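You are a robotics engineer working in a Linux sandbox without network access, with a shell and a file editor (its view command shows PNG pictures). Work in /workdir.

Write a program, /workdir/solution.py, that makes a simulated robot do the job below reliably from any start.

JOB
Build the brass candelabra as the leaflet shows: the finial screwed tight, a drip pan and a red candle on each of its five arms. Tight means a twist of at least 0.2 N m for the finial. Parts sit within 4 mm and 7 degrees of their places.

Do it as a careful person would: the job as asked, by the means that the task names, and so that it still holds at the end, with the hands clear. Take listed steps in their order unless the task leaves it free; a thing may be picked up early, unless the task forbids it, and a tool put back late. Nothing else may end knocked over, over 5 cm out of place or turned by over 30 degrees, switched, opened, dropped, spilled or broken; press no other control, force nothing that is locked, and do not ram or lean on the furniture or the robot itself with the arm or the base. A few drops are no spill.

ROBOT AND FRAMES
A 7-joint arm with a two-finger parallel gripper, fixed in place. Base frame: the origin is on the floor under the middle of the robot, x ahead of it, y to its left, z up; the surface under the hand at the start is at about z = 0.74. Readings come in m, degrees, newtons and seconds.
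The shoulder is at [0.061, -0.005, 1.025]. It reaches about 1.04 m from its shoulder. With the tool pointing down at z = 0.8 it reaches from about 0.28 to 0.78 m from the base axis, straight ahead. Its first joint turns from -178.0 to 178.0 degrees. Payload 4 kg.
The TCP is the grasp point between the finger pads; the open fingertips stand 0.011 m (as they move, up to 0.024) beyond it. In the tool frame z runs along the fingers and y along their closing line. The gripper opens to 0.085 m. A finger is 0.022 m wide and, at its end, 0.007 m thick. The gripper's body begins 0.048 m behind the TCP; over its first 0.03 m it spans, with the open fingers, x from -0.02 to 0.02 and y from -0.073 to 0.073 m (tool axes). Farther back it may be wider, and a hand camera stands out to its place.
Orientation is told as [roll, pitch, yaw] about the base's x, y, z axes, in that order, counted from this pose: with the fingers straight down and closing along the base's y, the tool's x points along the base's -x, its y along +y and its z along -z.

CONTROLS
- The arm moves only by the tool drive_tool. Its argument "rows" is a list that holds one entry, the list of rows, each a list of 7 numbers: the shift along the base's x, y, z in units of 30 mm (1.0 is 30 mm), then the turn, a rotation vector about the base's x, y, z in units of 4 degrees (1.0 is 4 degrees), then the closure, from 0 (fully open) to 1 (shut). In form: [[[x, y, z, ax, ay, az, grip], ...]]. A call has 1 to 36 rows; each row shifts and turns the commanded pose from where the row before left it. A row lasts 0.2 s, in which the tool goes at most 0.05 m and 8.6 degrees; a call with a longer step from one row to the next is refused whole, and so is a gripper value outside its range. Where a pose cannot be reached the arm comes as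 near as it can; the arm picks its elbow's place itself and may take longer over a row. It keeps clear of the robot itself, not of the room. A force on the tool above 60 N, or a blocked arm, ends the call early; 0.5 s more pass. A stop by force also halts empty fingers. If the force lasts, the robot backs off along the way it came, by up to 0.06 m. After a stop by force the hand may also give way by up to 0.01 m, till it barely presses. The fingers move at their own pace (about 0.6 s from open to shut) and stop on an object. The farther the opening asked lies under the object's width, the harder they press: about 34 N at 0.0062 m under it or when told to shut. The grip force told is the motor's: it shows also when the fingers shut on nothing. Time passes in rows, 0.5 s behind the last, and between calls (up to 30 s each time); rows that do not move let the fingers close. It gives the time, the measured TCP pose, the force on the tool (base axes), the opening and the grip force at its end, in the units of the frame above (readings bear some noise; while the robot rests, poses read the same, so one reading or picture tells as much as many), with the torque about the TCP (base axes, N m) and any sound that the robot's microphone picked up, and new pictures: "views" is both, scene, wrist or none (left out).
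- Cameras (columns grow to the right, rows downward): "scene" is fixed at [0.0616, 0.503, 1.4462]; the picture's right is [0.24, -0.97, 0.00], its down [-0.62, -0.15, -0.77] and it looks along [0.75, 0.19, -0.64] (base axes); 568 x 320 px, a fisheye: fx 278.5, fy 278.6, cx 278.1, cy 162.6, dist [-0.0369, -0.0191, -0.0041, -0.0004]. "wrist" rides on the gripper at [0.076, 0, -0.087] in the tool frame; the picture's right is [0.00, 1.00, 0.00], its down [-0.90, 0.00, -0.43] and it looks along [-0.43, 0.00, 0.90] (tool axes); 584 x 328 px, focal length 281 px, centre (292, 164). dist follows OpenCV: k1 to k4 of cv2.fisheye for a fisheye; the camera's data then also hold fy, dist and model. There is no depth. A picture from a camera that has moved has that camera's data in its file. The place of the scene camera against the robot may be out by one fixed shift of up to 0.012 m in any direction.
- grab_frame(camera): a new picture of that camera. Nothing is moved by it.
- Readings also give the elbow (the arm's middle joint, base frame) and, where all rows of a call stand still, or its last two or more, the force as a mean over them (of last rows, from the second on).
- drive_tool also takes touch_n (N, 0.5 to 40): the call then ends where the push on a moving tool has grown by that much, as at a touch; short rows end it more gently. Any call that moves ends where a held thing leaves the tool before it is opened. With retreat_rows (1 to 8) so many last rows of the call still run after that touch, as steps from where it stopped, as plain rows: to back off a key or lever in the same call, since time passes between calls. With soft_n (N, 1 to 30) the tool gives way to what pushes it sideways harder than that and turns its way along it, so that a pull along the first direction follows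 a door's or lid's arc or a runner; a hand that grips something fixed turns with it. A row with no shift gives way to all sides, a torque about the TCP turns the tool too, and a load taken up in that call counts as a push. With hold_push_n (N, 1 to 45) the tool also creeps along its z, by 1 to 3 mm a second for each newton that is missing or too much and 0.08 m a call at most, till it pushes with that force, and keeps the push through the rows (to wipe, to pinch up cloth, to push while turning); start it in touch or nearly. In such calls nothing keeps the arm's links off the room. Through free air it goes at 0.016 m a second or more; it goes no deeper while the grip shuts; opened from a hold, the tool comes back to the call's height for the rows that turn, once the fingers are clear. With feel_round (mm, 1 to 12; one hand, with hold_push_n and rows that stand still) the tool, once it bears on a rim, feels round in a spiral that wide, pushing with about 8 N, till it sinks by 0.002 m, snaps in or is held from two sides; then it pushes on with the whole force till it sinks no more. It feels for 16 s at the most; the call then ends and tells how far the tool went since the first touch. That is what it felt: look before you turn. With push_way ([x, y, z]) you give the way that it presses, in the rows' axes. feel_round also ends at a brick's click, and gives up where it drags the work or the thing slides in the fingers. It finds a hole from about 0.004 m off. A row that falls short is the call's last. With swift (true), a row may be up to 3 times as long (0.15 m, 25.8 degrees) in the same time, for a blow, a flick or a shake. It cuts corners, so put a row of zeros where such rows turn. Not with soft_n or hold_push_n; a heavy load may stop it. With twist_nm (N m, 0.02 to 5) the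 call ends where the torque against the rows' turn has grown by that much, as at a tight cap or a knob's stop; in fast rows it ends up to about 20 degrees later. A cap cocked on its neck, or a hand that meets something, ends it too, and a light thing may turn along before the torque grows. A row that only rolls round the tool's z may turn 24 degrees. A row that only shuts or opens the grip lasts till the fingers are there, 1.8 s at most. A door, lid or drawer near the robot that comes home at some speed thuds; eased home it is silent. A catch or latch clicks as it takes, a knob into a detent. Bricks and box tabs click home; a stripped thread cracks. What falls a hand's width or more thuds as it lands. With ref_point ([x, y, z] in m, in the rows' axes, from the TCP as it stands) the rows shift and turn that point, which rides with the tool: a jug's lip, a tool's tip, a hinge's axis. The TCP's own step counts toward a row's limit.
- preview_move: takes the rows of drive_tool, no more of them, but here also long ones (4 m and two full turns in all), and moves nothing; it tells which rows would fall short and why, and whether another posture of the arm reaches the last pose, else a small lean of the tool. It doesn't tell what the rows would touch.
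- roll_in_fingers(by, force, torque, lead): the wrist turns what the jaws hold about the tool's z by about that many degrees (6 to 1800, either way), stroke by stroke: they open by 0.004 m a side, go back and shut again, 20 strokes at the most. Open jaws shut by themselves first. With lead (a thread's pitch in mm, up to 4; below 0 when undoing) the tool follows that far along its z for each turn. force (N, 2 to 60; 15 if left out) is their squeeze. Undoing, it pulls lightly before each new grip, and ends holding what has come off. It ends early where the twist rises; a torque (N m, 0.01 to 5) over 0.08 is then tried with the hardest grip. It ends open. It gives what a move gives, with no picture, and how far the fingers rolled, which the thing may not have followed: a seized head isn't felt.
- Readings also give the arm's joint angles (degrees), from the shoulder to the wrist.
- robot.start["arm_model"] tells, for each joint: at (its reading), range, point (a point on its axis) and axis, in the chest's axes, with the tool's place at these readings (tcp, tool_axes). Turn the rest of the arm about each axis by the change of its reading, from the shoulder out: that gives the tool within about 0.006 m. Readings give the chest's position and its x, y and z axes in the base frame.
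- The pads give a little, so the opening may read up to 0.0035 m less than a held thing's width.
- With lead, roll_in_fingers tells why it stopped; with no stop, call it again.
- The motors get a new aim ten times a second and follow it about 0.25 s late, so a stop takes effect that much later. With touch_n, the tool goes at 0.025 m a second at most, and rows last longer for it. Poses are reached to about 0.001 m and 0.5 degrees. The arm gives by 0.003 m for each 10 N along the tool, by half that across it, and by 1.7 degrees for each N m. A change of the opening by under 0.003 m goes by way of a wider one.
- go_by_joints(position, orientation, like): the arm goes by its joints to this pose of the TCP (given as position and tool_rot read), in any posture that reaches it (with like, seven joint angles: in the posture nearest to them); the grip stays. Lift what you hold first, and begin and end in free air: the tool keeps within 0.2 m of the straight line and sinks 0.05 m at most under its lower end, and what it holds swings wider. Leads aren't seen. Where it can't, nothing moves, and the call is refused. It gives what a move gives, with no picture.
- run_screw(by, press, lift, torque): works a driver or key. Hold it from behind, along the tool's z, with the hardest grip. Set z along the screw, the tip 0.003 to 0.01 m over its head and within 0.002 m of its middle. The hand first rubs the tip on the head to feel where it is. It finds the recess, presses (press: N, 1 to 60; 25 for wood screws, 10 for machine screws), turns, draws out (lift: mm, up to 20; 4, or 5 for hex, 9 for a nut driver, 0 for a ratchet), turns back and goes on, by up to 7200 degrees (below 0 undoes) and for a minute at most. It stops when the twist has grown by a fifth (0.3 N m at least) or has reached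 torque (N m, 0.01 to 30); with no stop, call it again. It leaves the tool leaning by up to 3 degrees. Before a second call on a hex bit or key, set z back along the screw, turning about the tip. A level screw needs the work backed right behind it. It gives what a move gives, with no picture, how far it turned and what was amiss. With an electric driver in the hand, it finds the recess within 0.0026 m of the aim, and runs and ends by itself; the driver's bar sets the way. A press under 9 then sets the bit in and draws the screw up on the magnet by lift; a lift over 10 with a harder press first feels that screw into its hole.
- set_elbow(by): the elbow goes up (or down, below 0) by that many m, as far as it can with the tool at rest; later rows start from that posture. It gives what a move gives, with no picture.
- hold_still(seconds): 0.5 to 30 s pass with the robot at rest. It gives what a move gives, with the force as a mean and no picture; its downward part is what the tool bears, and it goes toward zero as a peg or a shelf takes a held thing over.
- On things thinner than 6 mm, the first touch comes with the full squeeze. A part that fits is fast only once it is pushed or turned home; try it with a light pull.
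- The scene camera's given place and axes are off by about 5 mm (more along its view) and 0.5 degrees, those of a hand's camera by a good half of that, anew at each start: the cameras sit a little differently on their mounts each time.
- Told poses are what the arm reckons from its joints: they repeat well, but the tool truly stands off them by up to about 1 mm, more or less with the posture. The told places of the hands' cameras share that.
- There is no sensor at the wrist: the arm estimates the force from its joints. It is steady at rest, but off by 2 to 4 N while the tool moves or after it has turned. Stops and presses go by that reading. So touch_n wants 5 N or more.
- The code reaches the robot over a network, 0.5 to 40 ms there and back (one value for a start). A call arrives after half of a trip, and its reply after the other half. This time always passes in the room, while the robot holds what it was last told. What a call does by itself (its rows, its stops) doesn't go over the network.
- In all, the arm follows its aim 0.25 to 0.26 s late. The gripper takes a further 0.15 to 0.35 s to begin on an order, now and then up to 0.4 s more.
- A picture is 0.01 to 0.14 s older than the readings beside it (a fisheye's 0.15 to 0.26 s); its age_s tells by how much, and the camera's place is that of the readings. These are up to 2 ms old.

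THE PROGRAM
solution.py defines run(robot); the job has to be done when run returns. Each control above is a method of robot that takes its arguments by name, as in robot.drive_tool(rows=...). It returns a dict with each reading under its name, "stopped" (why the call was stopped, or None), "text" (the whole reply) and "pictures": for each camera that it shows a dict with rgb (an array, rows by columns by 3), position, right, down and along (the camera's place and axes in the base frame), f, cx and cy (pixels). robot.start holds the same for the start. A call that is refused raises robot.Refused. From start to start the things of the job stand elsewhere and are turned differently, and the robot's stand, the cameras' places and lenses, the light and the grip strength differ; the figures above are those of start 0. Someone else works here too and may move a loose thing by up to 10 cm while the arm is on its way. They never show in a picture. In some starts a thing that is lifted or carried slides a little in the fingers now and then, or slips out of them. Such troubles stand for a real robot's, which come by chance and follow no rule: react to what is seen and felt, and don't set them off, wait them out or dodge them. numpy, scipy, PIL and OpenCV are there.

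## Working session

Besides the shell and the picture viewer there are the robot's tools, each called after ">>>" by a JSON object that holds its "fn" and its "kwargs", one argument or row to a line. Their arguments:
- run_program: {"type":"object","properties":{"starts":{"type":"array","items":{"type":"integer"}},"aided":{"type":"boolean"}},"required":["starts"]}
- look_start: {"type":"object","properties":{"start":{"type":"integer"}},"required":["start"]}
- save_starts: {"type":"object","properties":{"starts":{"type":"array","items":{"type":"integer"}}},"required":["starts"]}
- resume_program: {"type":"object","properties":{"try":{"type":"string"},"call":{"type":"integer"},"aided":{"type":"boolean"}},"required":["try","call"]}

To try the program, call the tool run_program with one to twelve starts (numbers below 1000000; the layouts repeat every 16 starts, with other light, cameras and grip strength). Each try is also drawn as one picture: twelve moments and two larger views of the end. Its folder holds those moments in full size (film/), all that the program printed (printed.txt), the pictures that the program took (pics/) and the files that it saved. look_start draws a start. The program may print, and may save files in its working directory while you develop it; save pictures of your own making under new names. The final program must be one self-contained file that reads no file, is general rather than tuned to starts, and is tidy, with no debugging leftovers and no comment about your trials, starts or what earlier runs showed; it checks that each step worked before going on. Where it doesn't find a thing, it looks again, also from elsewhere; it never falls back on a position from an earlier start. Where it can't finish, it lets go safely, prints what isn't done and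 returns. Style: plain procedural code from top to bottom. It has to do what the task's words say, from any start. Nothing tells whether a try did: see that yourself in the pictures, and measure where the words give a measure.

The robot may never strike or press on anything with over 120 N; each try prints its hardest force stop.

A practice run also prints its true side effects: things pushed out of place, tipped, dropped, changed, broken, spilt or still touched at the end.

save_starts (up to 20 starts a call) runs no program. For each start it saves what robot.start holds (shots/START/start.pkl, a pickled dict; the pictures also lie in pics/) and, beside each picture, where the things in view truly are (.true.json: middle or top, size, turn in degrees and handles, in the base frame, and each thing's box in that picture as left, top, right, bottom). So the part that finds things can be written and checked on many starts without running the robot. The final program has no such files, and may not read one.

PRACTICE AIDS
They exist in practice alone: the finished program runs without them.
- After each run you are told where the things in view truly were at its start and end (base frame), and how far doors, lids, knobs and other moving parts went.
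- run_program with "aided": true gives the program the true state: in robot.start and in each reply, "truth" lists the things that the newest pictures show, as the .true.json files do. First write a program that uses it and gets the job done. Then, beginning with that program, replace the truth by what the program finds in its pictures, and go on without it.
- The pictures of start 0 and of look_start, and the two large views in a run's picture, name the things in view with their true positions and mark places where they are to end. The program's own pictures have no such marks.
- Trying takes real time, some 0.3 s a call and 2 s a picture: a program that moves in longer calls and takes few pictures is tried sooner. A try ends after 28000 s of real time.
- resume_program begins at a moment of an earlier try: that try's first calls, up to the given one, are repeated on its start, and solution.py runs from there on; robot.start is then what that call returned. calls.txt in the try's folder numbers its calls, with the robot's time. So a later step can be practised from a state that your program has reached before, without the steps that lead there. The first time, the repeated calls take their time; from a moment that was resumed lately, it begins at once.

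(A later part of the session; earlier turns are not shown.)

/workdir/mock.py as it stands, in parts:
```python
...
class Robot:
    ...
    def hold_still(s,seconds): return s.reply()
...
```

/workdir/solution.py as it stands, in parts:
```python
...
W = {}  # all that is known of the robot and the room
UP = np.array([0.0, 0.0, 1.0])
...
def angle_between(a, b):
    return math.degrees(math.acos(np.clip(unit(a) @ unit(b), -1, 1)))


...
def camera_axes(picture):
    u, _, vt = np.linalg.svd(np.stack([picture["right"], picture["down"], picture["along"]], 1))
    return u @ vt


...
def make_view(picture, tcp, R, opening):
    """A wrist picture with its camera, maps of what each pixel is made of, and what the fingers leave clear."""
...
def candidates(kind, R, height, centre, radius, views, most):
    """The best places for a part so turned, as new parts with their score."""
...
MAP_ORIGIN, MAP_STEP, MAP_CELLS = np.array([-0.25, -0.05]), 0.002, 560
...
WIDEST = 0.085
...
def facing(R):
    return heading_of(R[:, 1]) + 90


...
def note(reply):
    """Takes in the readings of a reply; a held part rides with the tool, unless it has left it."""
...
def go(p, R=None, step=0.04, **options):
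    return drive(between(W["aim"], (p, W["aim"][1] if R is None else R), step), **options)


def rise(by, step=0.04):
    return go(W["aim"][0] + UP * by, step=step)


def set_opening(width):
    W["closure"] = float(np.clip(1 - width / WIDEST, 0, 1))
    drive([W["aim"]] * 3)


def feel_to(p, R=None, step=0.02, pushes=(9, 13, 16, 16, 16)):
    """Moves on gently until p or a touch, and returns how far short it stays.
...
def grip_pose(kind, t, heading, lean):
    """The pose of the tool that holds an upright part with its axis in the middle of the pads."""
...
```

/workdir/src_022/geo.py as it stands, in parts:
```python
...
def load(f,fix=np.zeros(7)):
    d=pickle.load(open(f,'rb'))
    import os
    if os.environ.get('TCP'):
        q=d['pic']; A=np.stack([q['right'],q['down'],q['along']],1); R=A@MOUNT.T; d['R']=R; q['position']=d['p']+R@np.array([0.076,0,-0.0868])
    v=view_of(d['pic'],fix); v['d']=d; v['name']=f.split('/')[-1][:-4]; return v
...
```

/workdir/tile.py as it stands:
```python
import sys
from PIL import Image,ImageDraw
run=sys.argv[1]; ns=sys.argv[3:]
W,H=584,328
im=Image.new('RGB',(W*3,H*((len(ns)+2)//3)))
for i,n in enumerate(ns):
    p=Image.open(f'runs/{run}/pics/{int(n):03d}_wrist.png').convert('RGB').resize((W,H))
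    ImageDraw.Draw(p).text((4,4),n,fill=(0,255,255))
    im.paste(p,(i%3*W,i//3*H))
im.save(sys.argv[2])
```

View /workdir/t44.png

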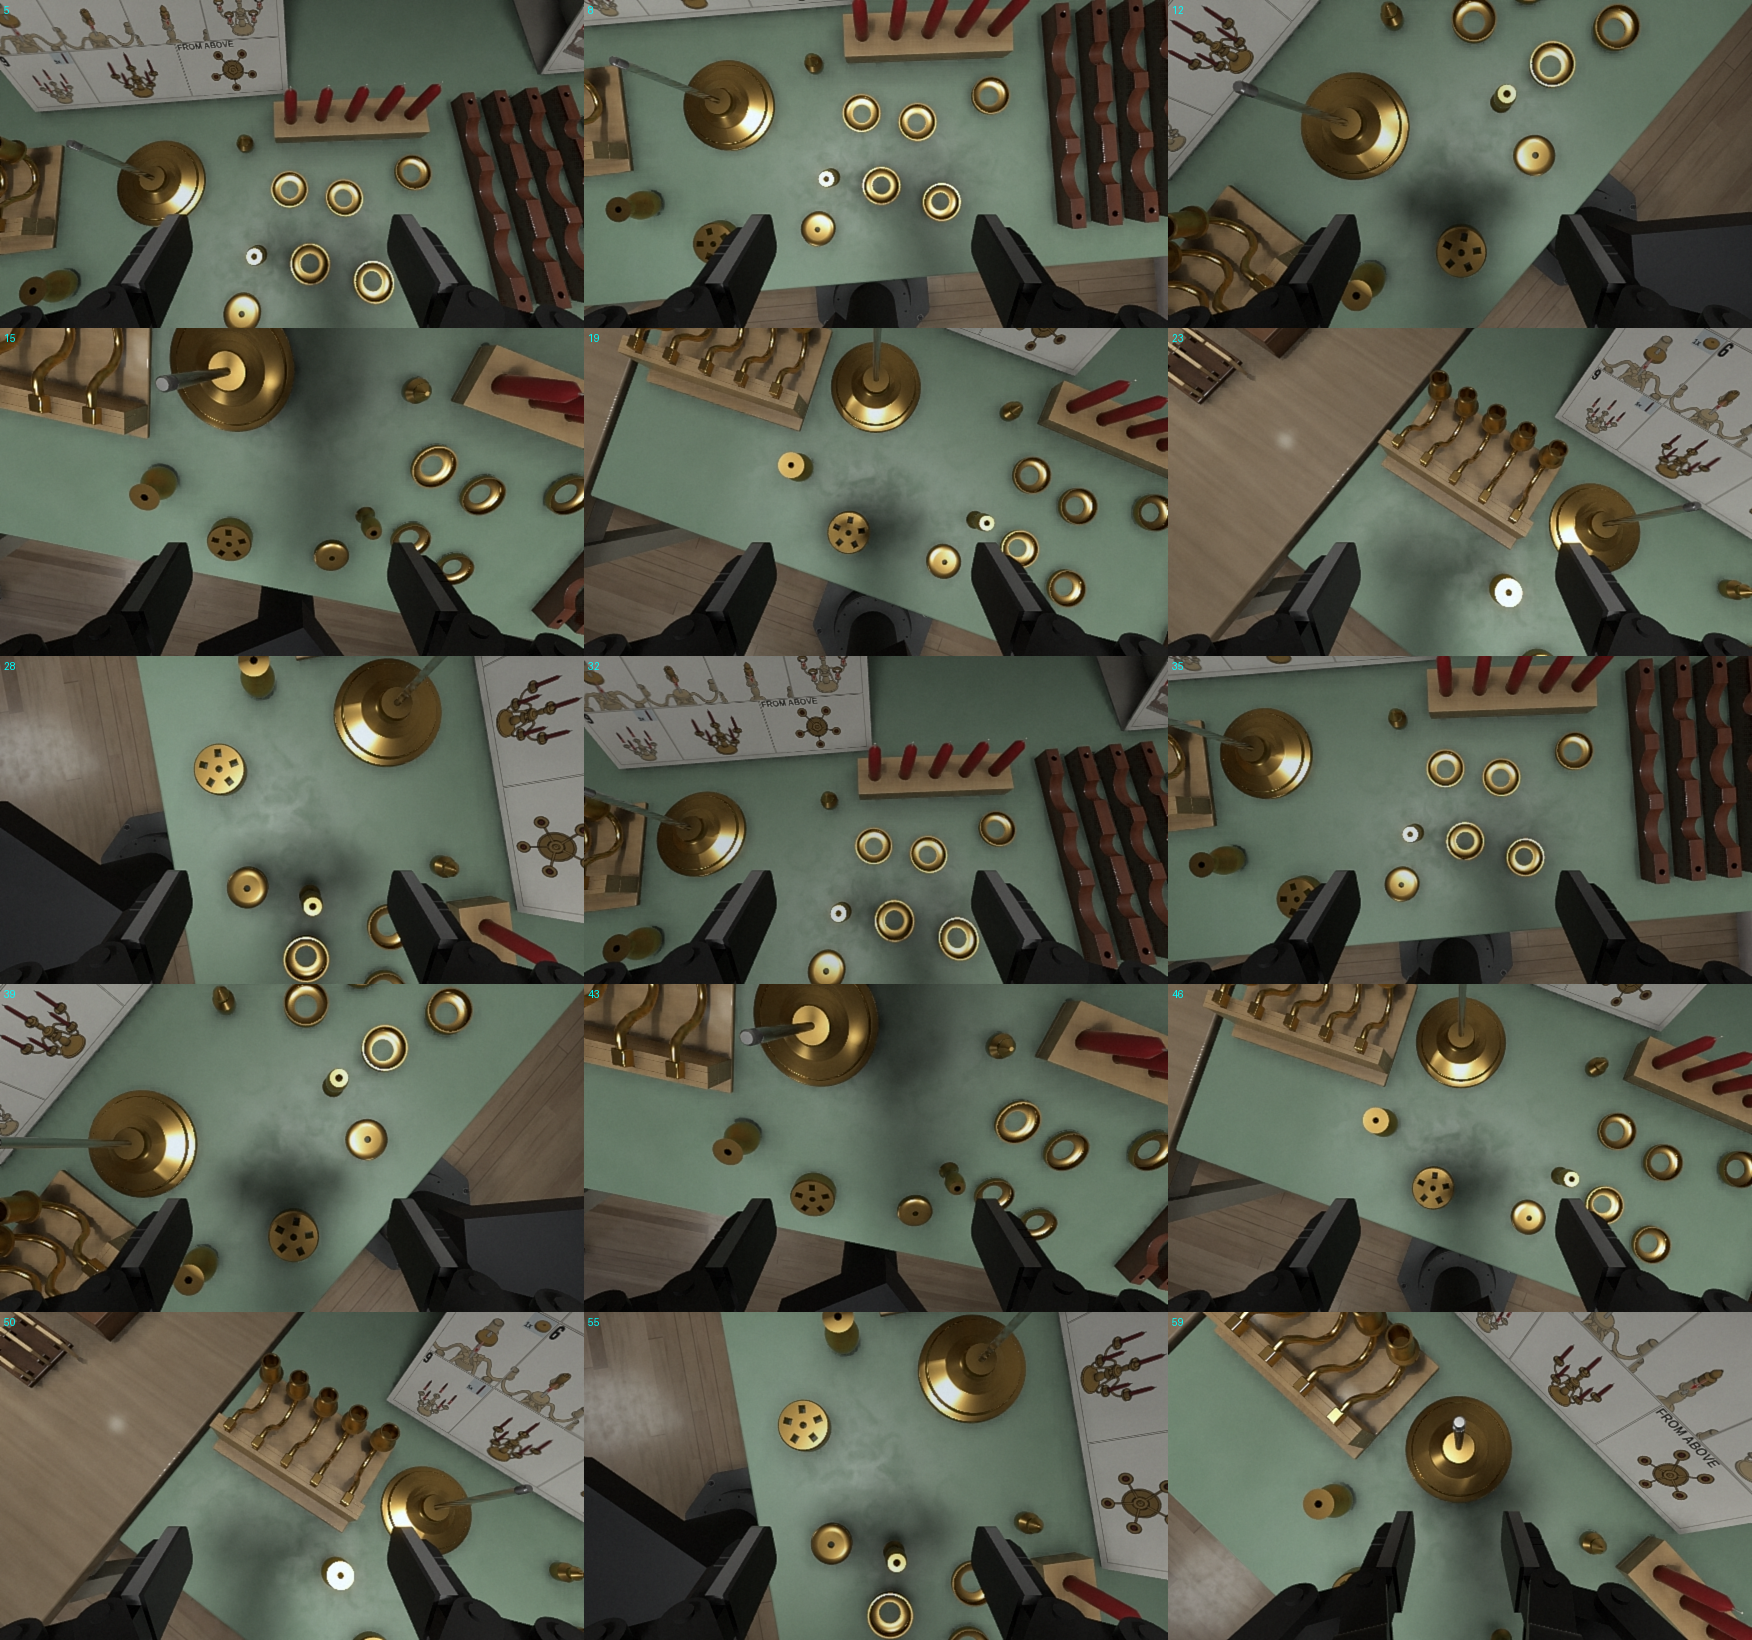

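```bash
cd /workdir && python tile.py 024_start44 t44.png 59 76 80 110 126 129 158 173 176; sed -n 55,82p runs/024_start44/calls.txt | tr '\n' ';'; python - <<'E'
import json
for n in (59,76,80):
    print(json.load(open(f'runs/024_start44/pics/{n:03d}_wrist.json')))
E
ls runs/024_start44/pics | grep -v png | head; sed -n 707,1003p solution.py
```

```text
55 106.4 s hold_still;56 107.9 s drive_tool;57 109.0 s hold_still;58 111.5 s drive_tool;59 112.4 s drive_tool;60 113.5 s hold_still;61 114.4 s drive_tool;62 115.1 s drive_tool;63 119.4 s drive_tool;64 120.1 s drive_tool;65 120.8 s drive_tool;66 125.3 s drive_tool;67 126.0 s drive_tool;68 127.4 s drive_tool;69 129.0 s drive_tool;70 129.7 s drive_tool;71 130.4 s drive_tool;72 132.9 s drive_tool;73 133.6 s drive_tool;74 134.3 s drive_tool;75 137.1 s drive_tool;76 137.8 s drive_tool;77 138.5 s drive_tool;78 140.8 s drive_tool;79 141.5 s drive_tool;80 142.2 s drive_tool;81 144.2 s drive_tool;82 144.9 s drive_tool;{'position': [0.2929, 0.5805, 1.1035], 'right': [0.9999, -0.0103, -0.0009], 'down': [-0.0103, -0.9999, 0.0088], 'along': [-0.001, -0.0088, -1.0], 'f': 281.4, 'cx': 292.0, 'cy': 164.0, 'age_s': 0.046}
{'position': [0.3173, 0.5527, 1.1034], 'right': [0.9999, -0.0134, 0.0029], 'down': [-0.0134, -0.9999, 0.0063], 'along': [0.0029, -0.0065, -1.0], 'f': 281.4, 'cx': 292.0, 'cy': 164.0, 'age_s': 0.024}
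{'position': [0.1645, 0.5552, 0.9597], 'right': [0.2092, -0.9779, 0.0009], 'down': [-0.9778, -0.2092, 0.0093], 'along': [-0.0088, -0.0029, -1.0], 'f': 281.4, 'cx': 292.0, 'cy': 164.0, 'age_s': 0.027}
000_scene.json
000_wrist.json
005_wrist.json
008_wrist.json
012_wrist.json
015_wrist.json
019_wrist.json
023_wrist.json
028_wrist.json
032_wrist.json


def hand(heading, lean=0.0):
    """The tool's axes with its camera side towards heading and the fingers leaning that way."""
    return spin(heading - 180, lean) @ TOOL_DOWN


def facing(R):
    return heading_of(R[:, 1]) + 90


def bearing(p):
    return heading_of(p - W["shoulder"])


def joints_for(p, R, flipped=False):
    """Joint angles for a pose, with the elbow up and the wrist bent down or flipped; None if out of reach."""
    wrist = p - HAND_LENGTH * R[:, 2] - W["shoulder"]
    cosine = (wrist @ wrist - UPPER_ARM ** 2 - FOREARM ** 2) / (2 * UPPER_ARM * FOREARM)
    if abs(cosine) >= 1:
        return None
    elbow = math.acos(cosine)
    lift = math.atan2(gap(wrist, (0, 0)), wrist[2])
    lift -= math.atan2(FOREARM * math.sin(elbow), UPPER_ARM + FOREARM * cosine)
    M = spin(heading_of(wrist), math.degrees(lift + elbow)).T @ R
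    swivel, twist = heading_of(M[:, 2]), heading_of(M[2] * [-1, 1, 1])
    bend = angle_between(M[:, 2], UP) * (-1 if flipped else 1)
    return np.array([heading_of(wrist), math.degrees(lift), 0, math.degrees(elbow),
                     wrapped(180 * flipped - swivel), bend, wrapped(180 * flipped + 180 - twist)])


def pose_at(q):
    """The tool's pose at these joint angles."""
    upper = spin(q[0], q[1])
    fore = upper @ spin(-q[2], q[3])
    R = fore @ spin(-q[4], q[5]) @ spin(180 - q[6])
    return W["shoulder"] + UPPER_ARM * upper[:, 2] + FOREARM * fore[:, 2] + HAND_LENGTH * R[:, 2], R


def ease(p, R, flipped=False):
    """How many degrees the joints keep from awkward angles at a pose; below 0 it should not be used."""
    q = joints_for(p, R, flipped)
    if q is None:
        return -90
    return min(q[3] - 20, 140 - q[3], (150 if flipped else 115) - abs(q[4]), abs(q[5]) - 14, 111 - abs(q[5]),
               160 - abs(q[6]))


def note(reply):
    """Takes in the readings of a reply; a held part rides with the tool, unless it has left it."""
    W["reply"], W["p"], W["opening"] = reply, np.array(reply["position"]), reply["grip_width"]
    W["R"] = Rotation.from_euler("xyz", reply["tool_rot"], degrees=True).as_matrix() @ TOOL_DOWN
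    for part in parts(state="held"):
        part["R"], part["t"] = W["R"] @ part["hold"][0], W["p"] + W["R"] @ part["hold"][1]
        if W["closure"] == 1 and (W["opening"] < 0.003 or "left the tool" in (reply["stopped"] or "")):
            forget(part)
            W["aim"] = W["p"], W["R"]
            raise Trouble(f"the {part['kind']} slipped out of the fingers")
    return reply


def forget(part):
    """Gives up knowing where a part is, so that it is searched for."""
    W["parts"] = others(part)
    W["dropped"].add(part["kind"])
    W["stale"] = True


def drive(poses, **options):
    """Sends the tool through poses that lie a row apart; tells whether it got to the last."""
    rows, (p, R) = [], W["aim"]
    for next_p, next_R in poses:
        turn = Rotation.from_matrix(next_R @ R.T).as_rotvec(degrees=True)
        rows.append([float(x) for x in (*(next_p - p) / 0.03, *turn / 4, W["closure"])])
        p, R = next_p, next_R
    for start in range(0, len(rows), 36):
        stopped = note(W["robot"].drive_tool(rows=[rows[start:start + 36]], **options))["stopped"]
        if stopped:
            break
    if not stopped and np.linalg.norm(W["p"] - p) > 0.002:
        note(W["robot"].hold_still(seconds=0.6))
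    miss, twist = W["p"] - p, Rotation.from_matrix(W["R"] @ R.T).as_rotvec()
    arrived = not stopped and np.linalg.norm(miss) < 0.0035 and np.linalg.norm(twist) < 0.04
    if arrived:
        W["aim"] = p + 0.3 * miss, turned(0.3 * twist) @ R
    elif stopped and "row's line" in stopped:
        W["aim"] = min(between(W["aim"], (p, R), 0.0002), key=lambda pose: np.linalg.norm(pose[0] - W["p"]))
    else:
        W["aim"] = W["p"], W["R"]
    return arrived


def between(start, end, step=0.04, turn=7.0):
    """Poses a row apart on the straight way from start to end."""
    (p, R), (end_p, end_R) = start, end
    twist = Rotation.from_matrix(end_R @ R.T).as_rotvec()
    count = math.ceil(max(np.linalg.norm(end_p - p) / step, math.degrees(np.linalg.norm(twist)) / turn, 1))
    return [(p + (end_p - p) * s, turned(twist * s) @ R) for s in np.arange(1, count + 1) / count]


def go(p, R=None, step=0.04, **options):
    return drive(between(W["aim"], (p, W["aim"][1] if R is None else R), step), **options)


def rise(by, step=0.04):
    return go(W["aim"][0] + UP * by, step=step)


def set_opening(width):
    W["closure"] = float(np.clip(1 - width / WIDEST, 0, 1))
    drive([W["aim"]] * 3)


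def feel_to(p, R=None, step=0.02, pushes=(9, 13, 16, 16, 16)):
    """Moves on gently until p or a touch, and returns how far short it stays.

    The force reading wavers, so a stop only counts when a firmer push gets no farther.
    """
    way = unit(p - W["p"])
    for push in pushes:
        before = W["p"]
        go(p, R, step, touch_n=push)
        if not W["reply"]["stopped"] or push == pushes[-1] and (W["p"] - before) @ way < 0.0015:
            break
    return (p - W["p"]) @ way


def settle(p, R):
    """Comes down to a pose until it is met closely, since very small moves are not followed."""
    for _ in range(5):
        drive(between(W["aim"], (p + UP * 0.004, R)) + [(p, R)] * 2)
        if gap(W["p"], p) < 0.0003:
            break


def look():
    """A new view from the wrist camera."""
    note(W["robot"].drive_tool(rows=[[[0] * 6 + [W["closure"]]]], views="wrist"))
    return make_view(W["reply"]["pictures"]["wrist"], W["p"], W["R"], W["opening"])


def hand_skin(opening):
    """Points all over the hand, its cameras and the wrist, in the tool's axes."""
    y, z = opening / 2, fingertip(opening)
    finger = [block((-0.011, y, z - 0.038), (0.011, y + 0.008, z)),
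              block((-0.014, y, z - 0.04), (0.014, y + 0.016, z - 0.026)),
              block((-0.02, y, -0.05), (0.02, min(y + 0.04, 0.074), z - 0.038)),
              block((-0.021, 0, -0.09), (0.021, 0.064 + 0.11 * opening, -0.048))]
    around = np.array([spin(a)[:, 0] for a in range(0, 360, 10)])
    wrist = [around * (0.04 if back < 0.19 else 0.048) - UP * back for back in np.arange(0.092, 0.33, 0.008)]
    fittings = [block((0.04, -0.021, -0.124), (0.103, 0.021, -0.072)),
                block((-0.057, -0.019, -0.122), (-0.03, 0.019, -0.08)),
                block((0.02, -0.05, -0.18), (0.082, 0.05, -0.143))]
    return np.vstack(finger + [points * [1, -1, 1] for points in finger] + wrist + fittings)


def heights(things):
    """The top of these parts and of the clutter, over each cell of the map."""
    top = W["table"] + np.where(W["clutter"] > 0, W["clutter"], -1)
    for part in things:
        points = body(part)
        np.maximum.at(top, cell_of(points), points[:, 2])
    return np.float32(top)


def margins(things):
    """Height maps of these parts and the clutter, widened by growing margins."""
    top = heights(things)
    return [(margin, cv2.dilate(top, disc(margin)) + 0.002) for margin in (0.004, 0.008, 0.012, 0.018)]


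def room_for(points, maps):
    """The widest margin that these points keep, also on their way up."""
    cells = cell_of(points)
    return max([0] + [margin for margin, top in maps if (points[:, 2] > top[cells]).all()])


def room_below(top, level):
    """The distance from each cell to the nearest thing that is higher than level."""
    return cv2.distanceTransform(np.uint8(top <= W["table"] + level), cv2.DIST_L2, 5) * MAP_STEP


def way_to(p, R):
    """Poses on the line to a pose; where the wrist would wind up on it, poses with evenly turning joints."""
    start, start_R = W["aim"]
    swing = wrapped(facing(R) - bearing(p)) - wrapped(facing(start_R) - bearing(start))
    swing += wrapped(bearing(p) - bearing(start))
    tilt = Rotation.from_matrix((spin(swing) @ start_R).T @ R).as_rotvec()
    count = math.ceil(max(gap(p, start) / 0.04, abs(swing) / 6.5, math.degrees(np.linalg.norm(tilt)) / 4, 1))
    way = [(start + (p - start) * s, spin(swing * s) @ start_R @ turned(tilt * s))
           for s in np.linspace(0, 1, count + 1)]
    angles = [joints_for(*pose, W["flipped"]) for pose in way]
    if any(q is None for q in angles) or abs(np.diff(angles, axis=0)).max() < 250:
        return way
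    return [pose_at(q) for q in np.linspace(angles[0], angles[-1], count + 10)]


def carried():
    """Points of the hand and of what it holds, in the tool's axes; an arm in an odd grip may swing down."""
    clouds = [hand_skin(WIDEST)[::3]]
    for part in parts(state="held"):
        clouds.append((body(part) - W["p"]) @ W["R"])
        if part["kind"] == "arm" and part["purpose"] != "mount":
            clouds.append(np.outer(np.linalg.norm(clouds[-1], axis=1), -0.85 * W["R"][2]))
    return np.vstack(clouds)


def travel(p, R, opening=None, flipped=None):
    """Goes up, over all that stands in the way, and down to a pose."""
    if opening is not None:
        W["closure"] = float(np.clip(1 - opening / WIDEST, 0, 1))
    if flipped is not None and flipped != W["flipped"]:
        flip_wrist(flipped)
    top = cv2.dilate(heights([q for q in parts() if q["state"] != "held"]), disc(0.036))
    top, cloud, way = np.maximum(top, W["table"] + 0.1), carried(), way_to(p, R)
    need = np.array([(top[cell_of(cloud @ B.T + q)] - cloud @ B[2]).max() + 0.018 for q, B in way])
    need = np.maximum(need, [q[2] for q, _ in way])
    level = np.minimum(np.maximum.accumulate(need), np.maximum.accumulate(need[::-1])[::-1])
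    way = [W["aim"]] + [(np.r_[q[:2], z], B) for (q, B), z in zip(way, level)]
    poses = [pose for a, b in zip(way, way[1:]) for pose in between(a, b, 0.045, 8.2)]
    arrived, like = drive(poses), joints_for(*way[-1], W["flipped"])
    if arrived and like is not None:
        lift_elbow(W["shoulder"][2] + UPPER_ARM * math.cos(math.radians(like[1])))
    if not arrived or like is not None and abs(like - W["reply"]["joint angles"]).max() > 70:
        regain(*way[-1])
    if not go(p, R) and np.linalg.norm(W["p"] - p) > 0.006:
        W["clutter"] = np.maximum(W["clutter"], np.float32(0.06) * (gap(map_cells(), p) < 0.04))
        raise Trouble("the way down was blocked")


def lift_elbow(height):
    """Brings the elbow back up if it has drifted to the side."""
    lack = height - W["reply"]["elbow"][2]
    if lack > 0.025:
        try:
            note(W["robot"].set_elbow(by=float(lack)))
        except W["robot"].Refused:
            return
        W["aim"] = W["p"], W["R"]


def by_joints(p, R, like):
    """Goes to a pose in the posture of these joint angles; tells whether the robot found a way."""
    if like is None:
        return False
    angles = Rotation.from_matrix(R @ TOOL_DOWN).as_euler("xyz", degrees=True)
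    try:
        note(W["robot"].go_by_joints(position=p.tolist(), orientation=angles.tolist(), like=like.tolist()))
    except W["robot"].Refused:
        return False
    W["aim"], W["flipped"] = (W["p"], W["R"]), W["reply"]["joint angles"][5] < 0
    return W["flipped"] == (like[5] < 0)


def unwind(flipped):
    """Raises the arm and straightens its wrist, so that the joints can turn back to the middle of their ranges."""
    q = np.array(W["reply"]["joint angles"], float)
    raised = np.array([q[0], 12, q[2], 100, q[4], math.copysign(12, q[5]), q[6]])
    centred = np.array([bearing(W["p"]), 12, 0, 100, 0, -12 if flipped else 12, 0])
    for like in ((q + raised) / 2, raised, (raised + centred) / 2, centred):
        by_joints(*pose_at(like), like)


def regain(p, R):
    """Brings the arm back into its planned posture, well above everything, and then to the pose."""
    if W["reply"]["stopped"] and "robot's body" not in W["reply"]["stopped"]:
        raise Trouble("the way was blocked")
    flipped, high = W["flipped"], np.r_[p[:2], max(p[2], 1.06)]
    while joints_for(high, R, flipped) is None and high[2] > p[2]:
        high[2] -= 0.01
    go(np.r_[W["p"][:2], max(high[2], W["p"][2])])
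    like = joints_for(high, R, flipped)
    if like is not None and not by_joints(high, R, like):
        unwind(flipped)
        halfway = (like + W["reply"]["joint angles"]) / 2
        by_joints(*pose_at(halfway), halfway)
        by_joints(high, R, like)
    go(p, R)


def flip_wrist(flipped):
    """Changes between the two postures of the wrist, high over the near edge of the table."""
    for heading, reach, height in ((48, 0.53, 0.06), (60, 0.56, 0.1), (40, 0.5, 0.12), (75, 0.55, 0.06)):
        spot = W["shoulder"] + spin(75)[:, 0] * reach + UP * height
        travel(spot, hand(heading, 46 if W["flipped"] else 30))
        turns = [hand(heading, lean) for lean in ((46, 56) if flipped else (30, 20, 10))]
        if any(by_joints(spot, R, joints_for(spot, R, flipped)) for R in turns):
            return
    raise Trouble("the wrist cannot be turned over")


def viewpoint(target, heading, lean, distance):
    """The pose from which the camera has the target in the middle of its picture."""
    R = hand(heading, lean)
    return target - R @ (W["lens"] + distance * W["sight"]), R
```

View /workdir/t44.png

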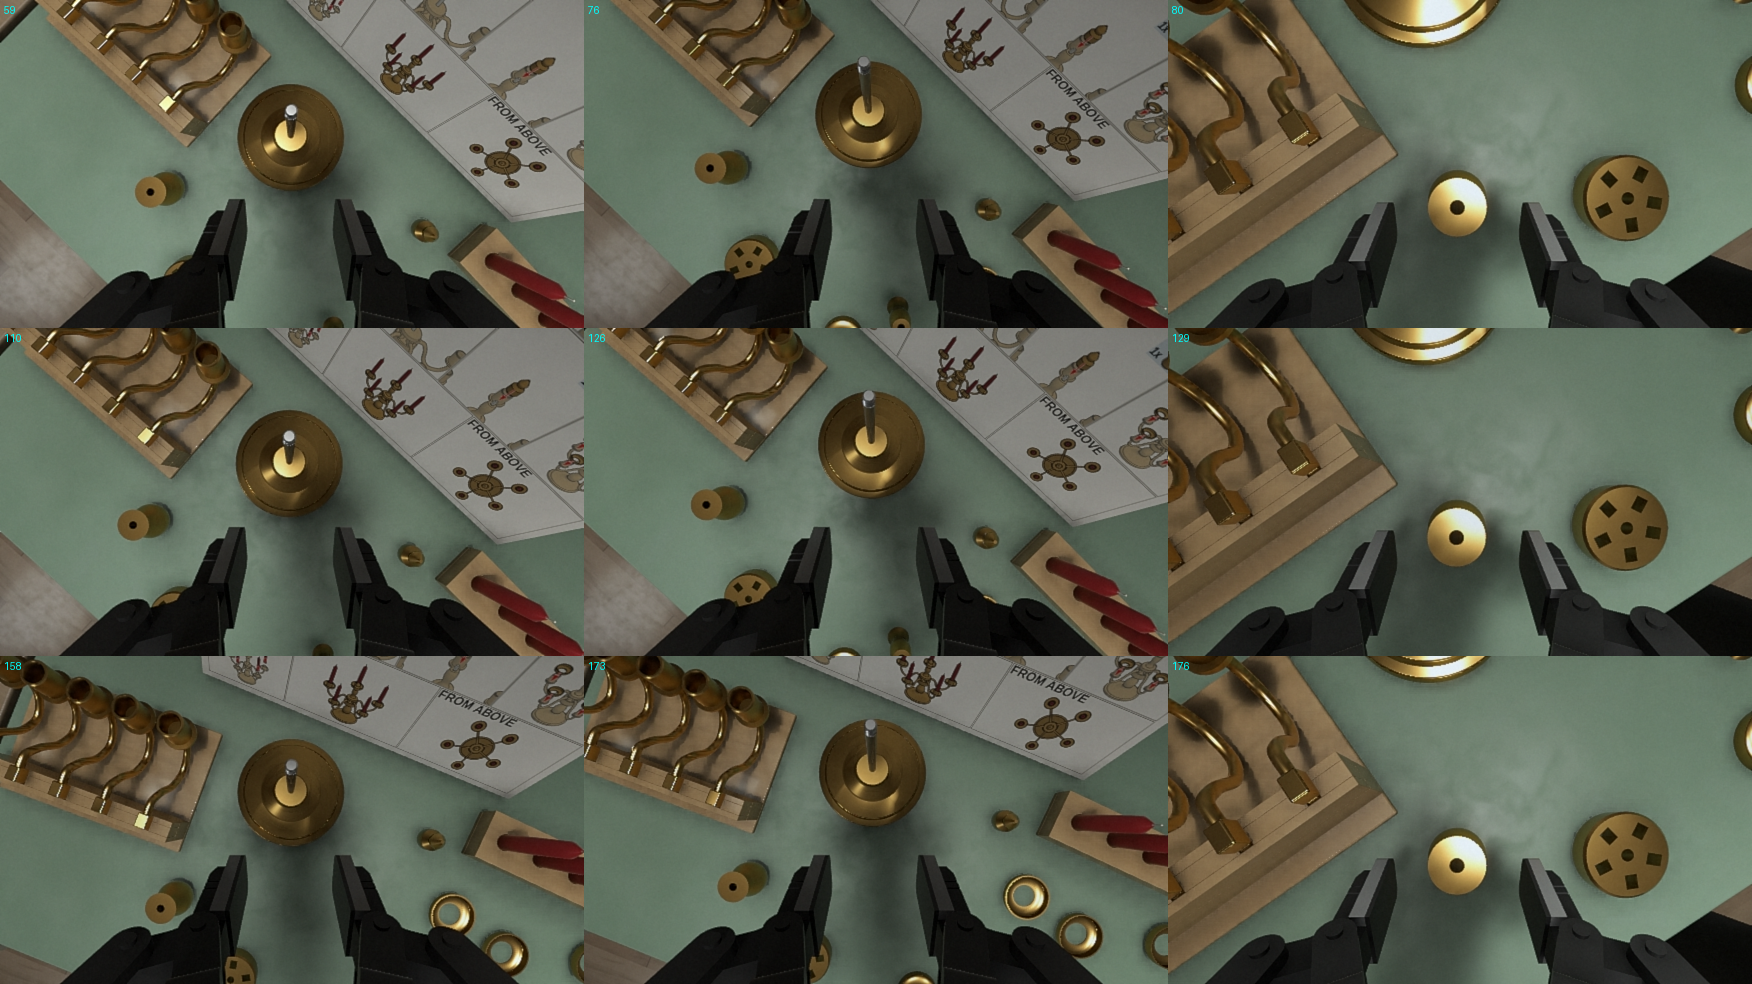

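```bash
cd /workdir && cat runs/022_start38/printed.txt runs/022_start42/printed.txt; cat > probe_foot.py <<'E'


def run(robot):
    picture = None
    W.update(robot=robot, parts=[], skins={}, holders={}, dropped=set(), fix=np.zeros(6), table=0.74, tone=None,
             closure=1 - 0.04 / WIDEST, flipped=False, calibrated=False, stale=True, stuck=False, tight=False, final_heading=0.0,
             clutter=np.zeros((MAP_CELLS, MAP_CELLS), np.float32), bare=np.zeros((MAP_CELLS, MAP_CELLS), bool))
    note(robot.start)
    W["aim"] = W["p"], W["R"]

    def tell(tag):
        r = note(robot.hold_still(seconds=0.6))
        tr = robot.grab_frame(camera="wrist").get("truth") or []
        tr = tr.get("things", tr) if isinstance(tr, dict) else tr
        f = [t for t in tr if "foot" in t["name"]][0]
        print(f"{tag:8s} p {np.round(W['p'], 4)} F {r['force']} T {r['ft_torque']} w {r['grip_width']} gf {r['grip_force']} foot {f['centre']} z {f['foot_top_z']} tilt {f['tilt']}")
        return np.r_[f["centre"][:2], 0.74]

    t = tell("start")
    heading = facing(W["R"])
    print("heading", heading, "lean", angle_between(W["R"][:, 2], -UP))
    p, R = grip_pose("foot", t, heading, 25)
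    go(p + UP * 0.07, R)
    print("short", feel_to(p))
    tell("down")
    set_opening(0)
    tell("shut")
    for _ in range(3):
        rise(0.004, 0.004)
        tell("rise")
    for _ in range(4):
        go(W["aim"][0] + np.array([0.006, -0.007, 0]), step=0.008)
        tell("shift")
    rise(-0.012, 0.003)
    tell("lowered")
    set_opening(0.04)
    tell("open")
    rise(0.07)
E
cat final_022.py probe_foot.py > solution.py
```

```text
Setback: things are no longer as they were round the thick.
The candelabra is built.
Setback: things are no longer as they were round the finial.
Setback: the cover sticks on the rod.
The candelabra is built.
```

>>> {"fn": "resume_program", "kwargs": {
  "try": "024_start44",
  "call": 60,
  "aided": true
}}

```text
start 44: the program ran to its end; ended at 153 s after 45 calls; force stops 0; side effects: none; picture: runs/025_start44/film.png
truly, at the start (base frame, m): candelabra foot middle [0.33, 0.555, 0.837], turned -37.0 degrees; thick baluster middle [0.139, 0.552, 0.767], turned -60.0 degrees; five socket hub middle [0.165, 0.435, 0.751], turned -15.0 degrees; hub cover middle [0.275, 0.333, 0.745], turned -60.0 degrees; slim baluster middle [0.346, 0.369, 0.762], turned -17.0 degrees; drip pan middle [0.45, 0.395, 0.745], turned -35.0 degrees; dinner candle middle [0.533, 0.463, 0.803], turned -48.0 degrees; candelabra arm middle [0.1, 0.782, 0.791], turned 47.0 degrees; drip pan middle [0.494, 0.323, 0.745], turned -51.0 degrees; dinner candle middle [0.565, 0.428, 0.803], turned -48.0 degrees; candelabra arm middle [0.134, 0.749, 0.791], turned 47.0 degrees; drip pan middle [0.595, 0.265, 0.745], turned -42.0 degrees; dinner candle middle [0.597, 0.394, 0.803], turned -48.0 degrees; candelabra arm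 middle [0.168, 0.717, 0.791], turned 47.0 degrees; drip pan middle [0.386, 0.302, 0.745], turned -24.0 degrees; dinner candle middle [0.628, 0.359, 0.803], turned -48.0 degrees
truly, at the end (base frame, m): candelabra foot middle [0.335, 0.618, 0.837], turned -72.0 degrees; thick baluster middle [0.139, 0.552, 0.767], turned -60.0 degrees; five socket hub middle [0.165, 0.435, 0.751], turned -15.0 degrees; hub cover middle [0.275, 0.333, 0.745], turned -60.0 degrees; slim baluster middle [0.346, 0.369, 0.762], turned -17.0 degrees; candelabra arm middle [0.065, 0.814, 0.791], turned 47.0 degrees; drip pan middle [0.45, 0.395, 0.745], turned -35.0 degrees; candelabra arm middle [0.1, 0.782, 0.791], turned 47.0 degrees; drip pan middle [0.494, 0.323, 0.745], turned -51.0 degrees; dinner candle middle [0.565, 0.428, 0.803], turned -48.0 degrees; candelabra arm middle [0.134, 0.749, 0.791], turned 47.0 degrees; drip pan middle [0.595, 0.265, 0.745], turned -42.0 degrees; dinner candle middle [0.597, 0.394, 0.803], turned -48.0 degrees; candelabra arm middle [0.168, 0.717, 0.791], turned 47.0 degrees; drip pan middle [0.386, 0.302, 0.745], turned -24.0 degrees; dinner candle middle [0.628, 0.359, 0.803], turned -48.0 degrees
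start    p [0.3205 0.5742 0.9786] F [0.0, 1.3, 1.6] T [-0.3, 0.06, -0.18] w 0.0396 gf 0.1 foot [0.312, 0.617, 0.837] z [0.74, 0.934] tilt 0
heading 89.25742203544786 lean 25.20018545023158
short 2.624860550968022e-05
down     p [0.3117 0.6114 0.9226] F [-0.4, 0.7, 0.8] T [-0.15, -0.07, 0.02] w 0.0396 gf 0.1 foot [0.312, 0.617, 0.837] z [0.74, 0.934] tilt 0
shut     p [0.3116 0.6114 0.9226] F [-0.5, 0.5, 0.3] T [-0.12, -0.09, 0.02] w 0.0081 gf 19.6 foot [0.312, 0.617, 0.837] z [0.74, 0.934] tilt 0
rise     p [0.3116 0.6115 0.9226] F [0.0, -1.2, -10.0] T [-0.16, -0.1, 0.03] w 0.0081 gf 20.3 foot [0.312, 0.617, 0.837] z [0.74, 0.934] tilt 0
rise     p [0.312  0.6116 0.9235] F [0.5, -1.0, -13.8] T [-0.09, -0.13, 0.0] w 0.0081 gf 20.0 foot [0.312, 0.617, 0.837] z [0.74, 0.934] tilt 0
rise     p [0.3116 0.6118 0.9297] F [0.5, 1.9, -12.0] T [0.13, -0.05, -0.1] w 0.0081 gf 20.3 foot [0.312, 0.617, 0.837] z [0.74, 0.934] tilt 0
shift    p [0.3153 0.6067 0.9316] F [-2.6, 3.1, -10.0] T [0.06, 0.08, -0.08] w 0.0081 gf 19.8 foot [0.314, 0.614, 0.839] z [0.74, 0.938] tilt 2
shift    p [0.3225 0.6006 0.9343] F [-1.2, 4.8, -6.6] T [-0.11, -0.09, -0.1] w 0.0081 gf 19.8 foot [0.322, 0.612, 0.841] z [0.738, 0.944] tilt 4
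shift    p [0.3282 0.5939 0.9363] F [-2.2, 5.4, -5.3] T [-0.04, -0.17, -0.11] w 0.0081 gf 20.1 foot [0.327, 0.608, 0.843] z [0.738, 0.948] tilt 6
shift    p [0.3351 0.5876 0.9378] F [-2.3, 6.4, -1.8] T [-0.12, -0.04, -0.14] w 0.0081 gf 19.5 foot [0.334, 0.605, 0.845] z [0.738, 0.952] tilt 8
lowered  p [0.3361 0.5913 0.9362] F [0.0, 7.7, 9.9] T [0.06, 0.06, 0.0] w 0.0081 gf 19.4 foot [0.335, 0.607, 0.843] z [0.738, 0.949] tilt 6
open     p [0.3355 0.5934 0.936 ] F [0.9, 0.9, 0.6] T [-0.15, -0.03, -0.03] w 0.0396 gf 0.1 foot [0.335, 0.618, 0.837] z [0.74, 0.934] tilt 0
```

```bash
cd /workdir && cp final_022.py solution.py
```

```text
(no output)
```

```bash
cd /workdir && cat > foot_track.py <<'E'
import sys,glob,os,json,importlib.util
import numpy as np
from PIL import Image
spec=importlib.util.spec_from_file_location('s','final_022.py'); S=importlib.util.module_from_spec(spec); spec.loader.exec_module(S)
W=S.W
def track(run,n=45):
    W.update(parts=[],skins={},fix=np.zeros(6),table=0.74,tone=None,mount=None)
    times={int(l.split()[0]):l.split()[1] for l in open(f'runs/{run}/calls.txt')}
    fs=sorted(glob.glob(f'runs/{run}/pics/*_wrist.png'),key=lambda f:int(os.path.basename(f).split('_')[0]))[:n]
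    last=None;out=[]
    for f in fs:
        j=json.load(open(f[:-3]+'json')); pic={k:np.array(v) if isinstance(v,list) else v for k,v in j.items()}; pic['rgb']=np.array(Image.open(f).convert('RGB'))
        A=S.camera_axes(pic); Rc=np.array([[0,1,0],[-0.9,0,-0.43],[-0.43,0,0.9]]).T; R=A@np.linalg.inv(Rc)
        tcp=pic['position']-R@np.array([0.076,0,-0.087]); W['mount']=(pic['position']-tcp)@A
        v=S.make_view(pic,tcp,R,0.085)
        c=S.candidates('foot',np.eye(3),0.74,np.array([0.32,0.56]),0.16,[v],1)
        if c and c[0]['score']>0.6:
            t=c[0]['t'][:2]
            if last is None or np.linalg.norm(t-last)>0.015:
                k=int(os.path.basename(f).split('_')[0]); out.append(f"pic {k} t={times.get(k,0)} {np.round(t,3)}"); last=t
    print(run,' | '.join(out),flush=True)
for r in sys.argv[1:]: track(r)
E
nproc; ls -d runs/02[0-4]_* | xargs -n1 basename | grep -v 023 | xargs -P4 -n2 python foot_track.py | sort; sed -n 1695,1762p solution.py; sed -n 78,104p solution.py
```

```text
2
020_start0 pic 5 t=9.9 [0.304 0.571]
020_start1 pic 5 t=9.9 [0.328 0.55 ] | pic 16 t=23.5 [0.319 0.64 ] | pic 74 t=148.7 [0.322 0.589]
020_start10 pic 0 t=0 [0.34  0.562]
020_start12 pic 0 t=0 [0.334 0.556]
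020_start13 pic 0 t=0 [0.334 0.541]
020_start14 pic 5 t=9.8 [0.292 0.562]
020_start2 pic 5 t=10.1 [0.34 0.55]
020_start3 pic 5 t=9.7 [0.325 0.544]
020_start4 pic 5 t=10.0 [0.322 0.568]
020_start5 pic 0 t=0 [0.325 0.577]
020_start7 pic 5 t=9.9 [0.307 0.526]
020_start8 pic 5 t=10.0 [0.334 0.538]
021_start1 pic 5 t=9.9 [0.328 0.55 ]
021_start14 pic 5 t=9.8 [0.292 0.562]
021_start2 pic 5 t=10.0 [0.34 0.55]
021_start3 pic 5 t=9.7 [0.325 0.544]
021_start4 pic 5 t=9.9 [0.322 0.568] | pic 16 t=23.1 [0.376 0.553] | pic 74 t=136.3 [0.358 0.532]
021_start8 pic 5 t=10.0 [0.334 0.538]
022_start32 pic 0 t=0 [0.301 0.577]
022_start33 pic 0 t=0 [0.328 0.556]
022_start34 pic 0 t=0 [0.34  0.553]
022_start35 pic 0 t=0 [0.334 0.544]
022_start36 pic 156 t=302.1 [0.322 0.568]
022_start37 pic 5 t=10.1 [0.319 0.568]
022_start38 pic 0 t=0 [0.31  0.553] | pic 57 t=104.4 [0.295 0.529] | pic 221 t=414.6 [0.289 0.511]
022_start39 pic 0 t=0 [0.298 0.529] | pic 12 t=19.2 [0.274 0.46 ]
022_start40 pic 0 t=0 [0.325 0.532]
022_start41 pic 0 t=0 [0.283 0.508]
022_start42 pic 0 t=0 [0.334 0.565]
022_start43 pic 0 t=0 [0.346 0.568] | pic 47 t=90.0 [0.316 0.583]
024_start44 pic 0 t=0 [0.334 0.553] | pic 15 t=22.4 [0.292 0.613] | pic 76 t=137.8 [0.31  0.613] | pic 173 t=316.6 [0.328 0.613]
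024_start45 pic 0 t=0 [0.328 0.544]
024_start46 pic 0 t=0 [0.298 0.562]
024_start47 pic 0 t=0 [0.322 0.577]
def enter(p, R, depth, push, spiral):
    """From just above p, where the part meets its opening, goes in by depth; feels round if it bears on the rim."""
    settle(p + UP * 0.003, R)
    if feel_to(p - UP * depth, R, 0.003, (8, 8)) > 0.0015:
        drive([W["aim"]] * 2, hold_push_n=push, feel_round=spiral, push_way=[0, 0, -1])
        W["aim"] = W["p"], W["R"]
    return W["p"][2] < p[2] - depth + 0.0015


def sits(part, views, give):
    """Whether the views bear out that the part is where it is taken to be."""
    views = [view for view in views if match(part, view, 1.5)["sight"] > 0.3]
    if not views:
        return False
    seen = refitted(part, views, give, 5)
    near = np.linalg.norm(seen["t"] - part["t"]) < 0.004 and angle_between(seen["R"][:, 2], part["R"][:, 2]) < 7
    if part["kind"] == "candle":
        head = np.array([spin(a) @ (0.005, 0, 0.09) for a in range(0, 360, 45)]) @ seen["R"].T + seen["t"]
        if np.mean([sample(view["wax"], project(view, head)) for view in views]) < 0.3:
            return False
    return near and seen["share"] > 0.3


def verify(part, R, t, give=(3, 3, 0, 0, 0, 0)):
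    """Looks whether the part that was let go sits in its place, if need be from other sides as well."""
    view = look()
    watch(view)
    part.update(R=R, t=t)
    if not sits(part, [view], give) and not sits(part, look_round(t + R @ middle_of(part["kind"]), 3), give):
        forget(part)
        raise Trouble(f"the {part['kind']} is not in its place")


def onto_rod(part, depth):
    """Brings the held part over the rod and threads it on by depth."""
    kind, foot = part["kind"], the("foot")
    heading = bearing(foot["t"])
    if kind == "hub":
        heading += wrapped(facing(W["R"]) + entry_heading() - heading_of(part["R"][:, 0]) - heading, 72)
    for _ in range(3):
        p, R = pose_for(part, upright(part, heading), np.zeros(3), foot["t"] + UP * (ROD_TOP + 0.02))
        find_rod([show(part, p, R, 0.09, flipped=False)])
        p, R = pose_for(part, upright(part, heading), np.zeros(3), foot["t"] + UP * ROD_TOP)
        off_axis = angle_between(R[:, 2], -UP) > 5 or abs(part["hold"][1][0]) > 0.003
        if kind == "finial" and off_axis or ease(p, R) < -10:
            break
        go(p + UP * 0.02, R)
        if enter(p, R, depth, 8, 4):
            return
        rise(0.02)
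    part["purpose"] = "put down"
    raise Trouble(f"the {kind} does not go onto the rod")


def stack(part):
    """Threads the held part onto the rod and lowers it to its seat."""
    kind, foot = part["kind"], the("foot")
    onto_rod(part, 0.008)
    seat = foot["t"] + UP * SEATS[kind]
    above = 0.004 if kind == "thick" else 0.001
    if feel_to(*pose_for(part, part["R"], np.zeros(3), seat + UP * above)) > 0.008:
        rise(foot["t"][2] + ROD_TOP + 0.02 - part["t"][2], 0.015)
        raise Trouble(f"the {kind} sticks on the rod")
    heading = heading_of(part["R"][:, 0])
    release(part, "mounted")
    rise(max(0.07, foot["t"][2] + ROD_TOP + 0.03 - W["p"][2]))
    verify(part, spin(heading), seat)
    foot["hidden"] = 0.024, SEATS[kind] + SHAPES[kind]["profile"][:, 1].max()
ARM_TUBE = np.array([(10.1, 0, 5.8), (19.2, 0, 6.9), (26, 0, 6.2), (33.9, 0, -2.2), (39.6, 0, -10.9),
                     (46.1, 0, -25.1), (55.3, 0, -33.9), (65.9, 0, -38.8), (76.2, 0, -38.9), (87.6, 0, -33.7),
                     (97.1, 0, -26.3), (102.9, 0, -14.4), (103.7, 0, -2)]) / 1000
ARM_BLOCK = np.array([(-5, -5.6, 0), (10.2, 5.6, 11.2)]) / 1000
ARM_PEG = np.array([(-5.4, -3.75, -19.6), (4, 3.75, 0)]) / 1000
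PEG_TIP = np.array([-0.0007, 0, -0.0196])
CUP = [(0, 2.8), (17.8, 2.8), (17.8, 6.1), (13.3, 6.1), (13.3, 31.2), (10.4, 31.2), (10.4, 9), (0, 9)]
SHAPES = {
    "foot": lathe([(0, 0), (67.9, 0), (67.9, 5.1), (57.4, 12.5), (21.7, 23.4), (15, 30), (15, 36), (4, 36),
                   (4, 191), (3, 194), (0, 194)]),
    "thick": lathe([(4.2, 0), (14.9, 0), (18.5, 3.4), (19.9, 10.7), (20.8, 18), (19.7, 23.2), (16.2, 30.4),
                    (12.7, 37.1), (11.1, 41.7), (11.1, 46.7), (12.9, 51.8), (17, 54.9), (4.2, 54.9)], [12]),
    "hub": dict(lathe([(4.2, 0), (28.8, 0), (30.8, 2), (30.8, 19.8), (28.8, 22), (4.2, 22)], [5]),
                lines=socket_lines()),
    "cover": lathe([(4.2, 0), (25.8, 0), (25.8, 7.9), (25.4, 8.8), (17, 10.2), (8, 11), (4.2, 11)], [6]),
    "slim": lathe([(4.2, 0), (13.9, 0), (10.9, 3.7), (8.8, 8.9), (9.1, 15), (10.8, 20.9), (12.5, 24.6),
                   (12.8, 32.4), (11.9, 39), (10, 44.8), (4.2, 45)], [9, 10]),
    "finial": lathe([(0, 0), (13, 0), (13.3, 13.4), (11.2, 18.7), (7.8, 22.7), (9.5, 28.4), (0.4, 41), (0, 41)], [2]),
    "pan": lathe([(14.2, 0), (26.6, 0), (28.1, 10.3), (26.3, 10.3), (24.8, 3), (14.2, 1.4)], [2, 3]),
    "candle": lathe([(0, 0), (9.5, 0), (9.5, 22), (8.15, 98.5), (2, 110), (0, 110)]),
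    "arm": dict(lathe(CUP, [5], 103.7), tube=ARM_TUBE, boxes=[ARM_BLOCK]),
    "free arm": dict(lathe(CUP, [5], 103.7), tube=ARM_TUBE, boxes=[ARM_BLOCK, ARM_PEG]),
    "cup": lathe(CUP, [5]),
}
TUBE_RADIUS = 0.00395
```

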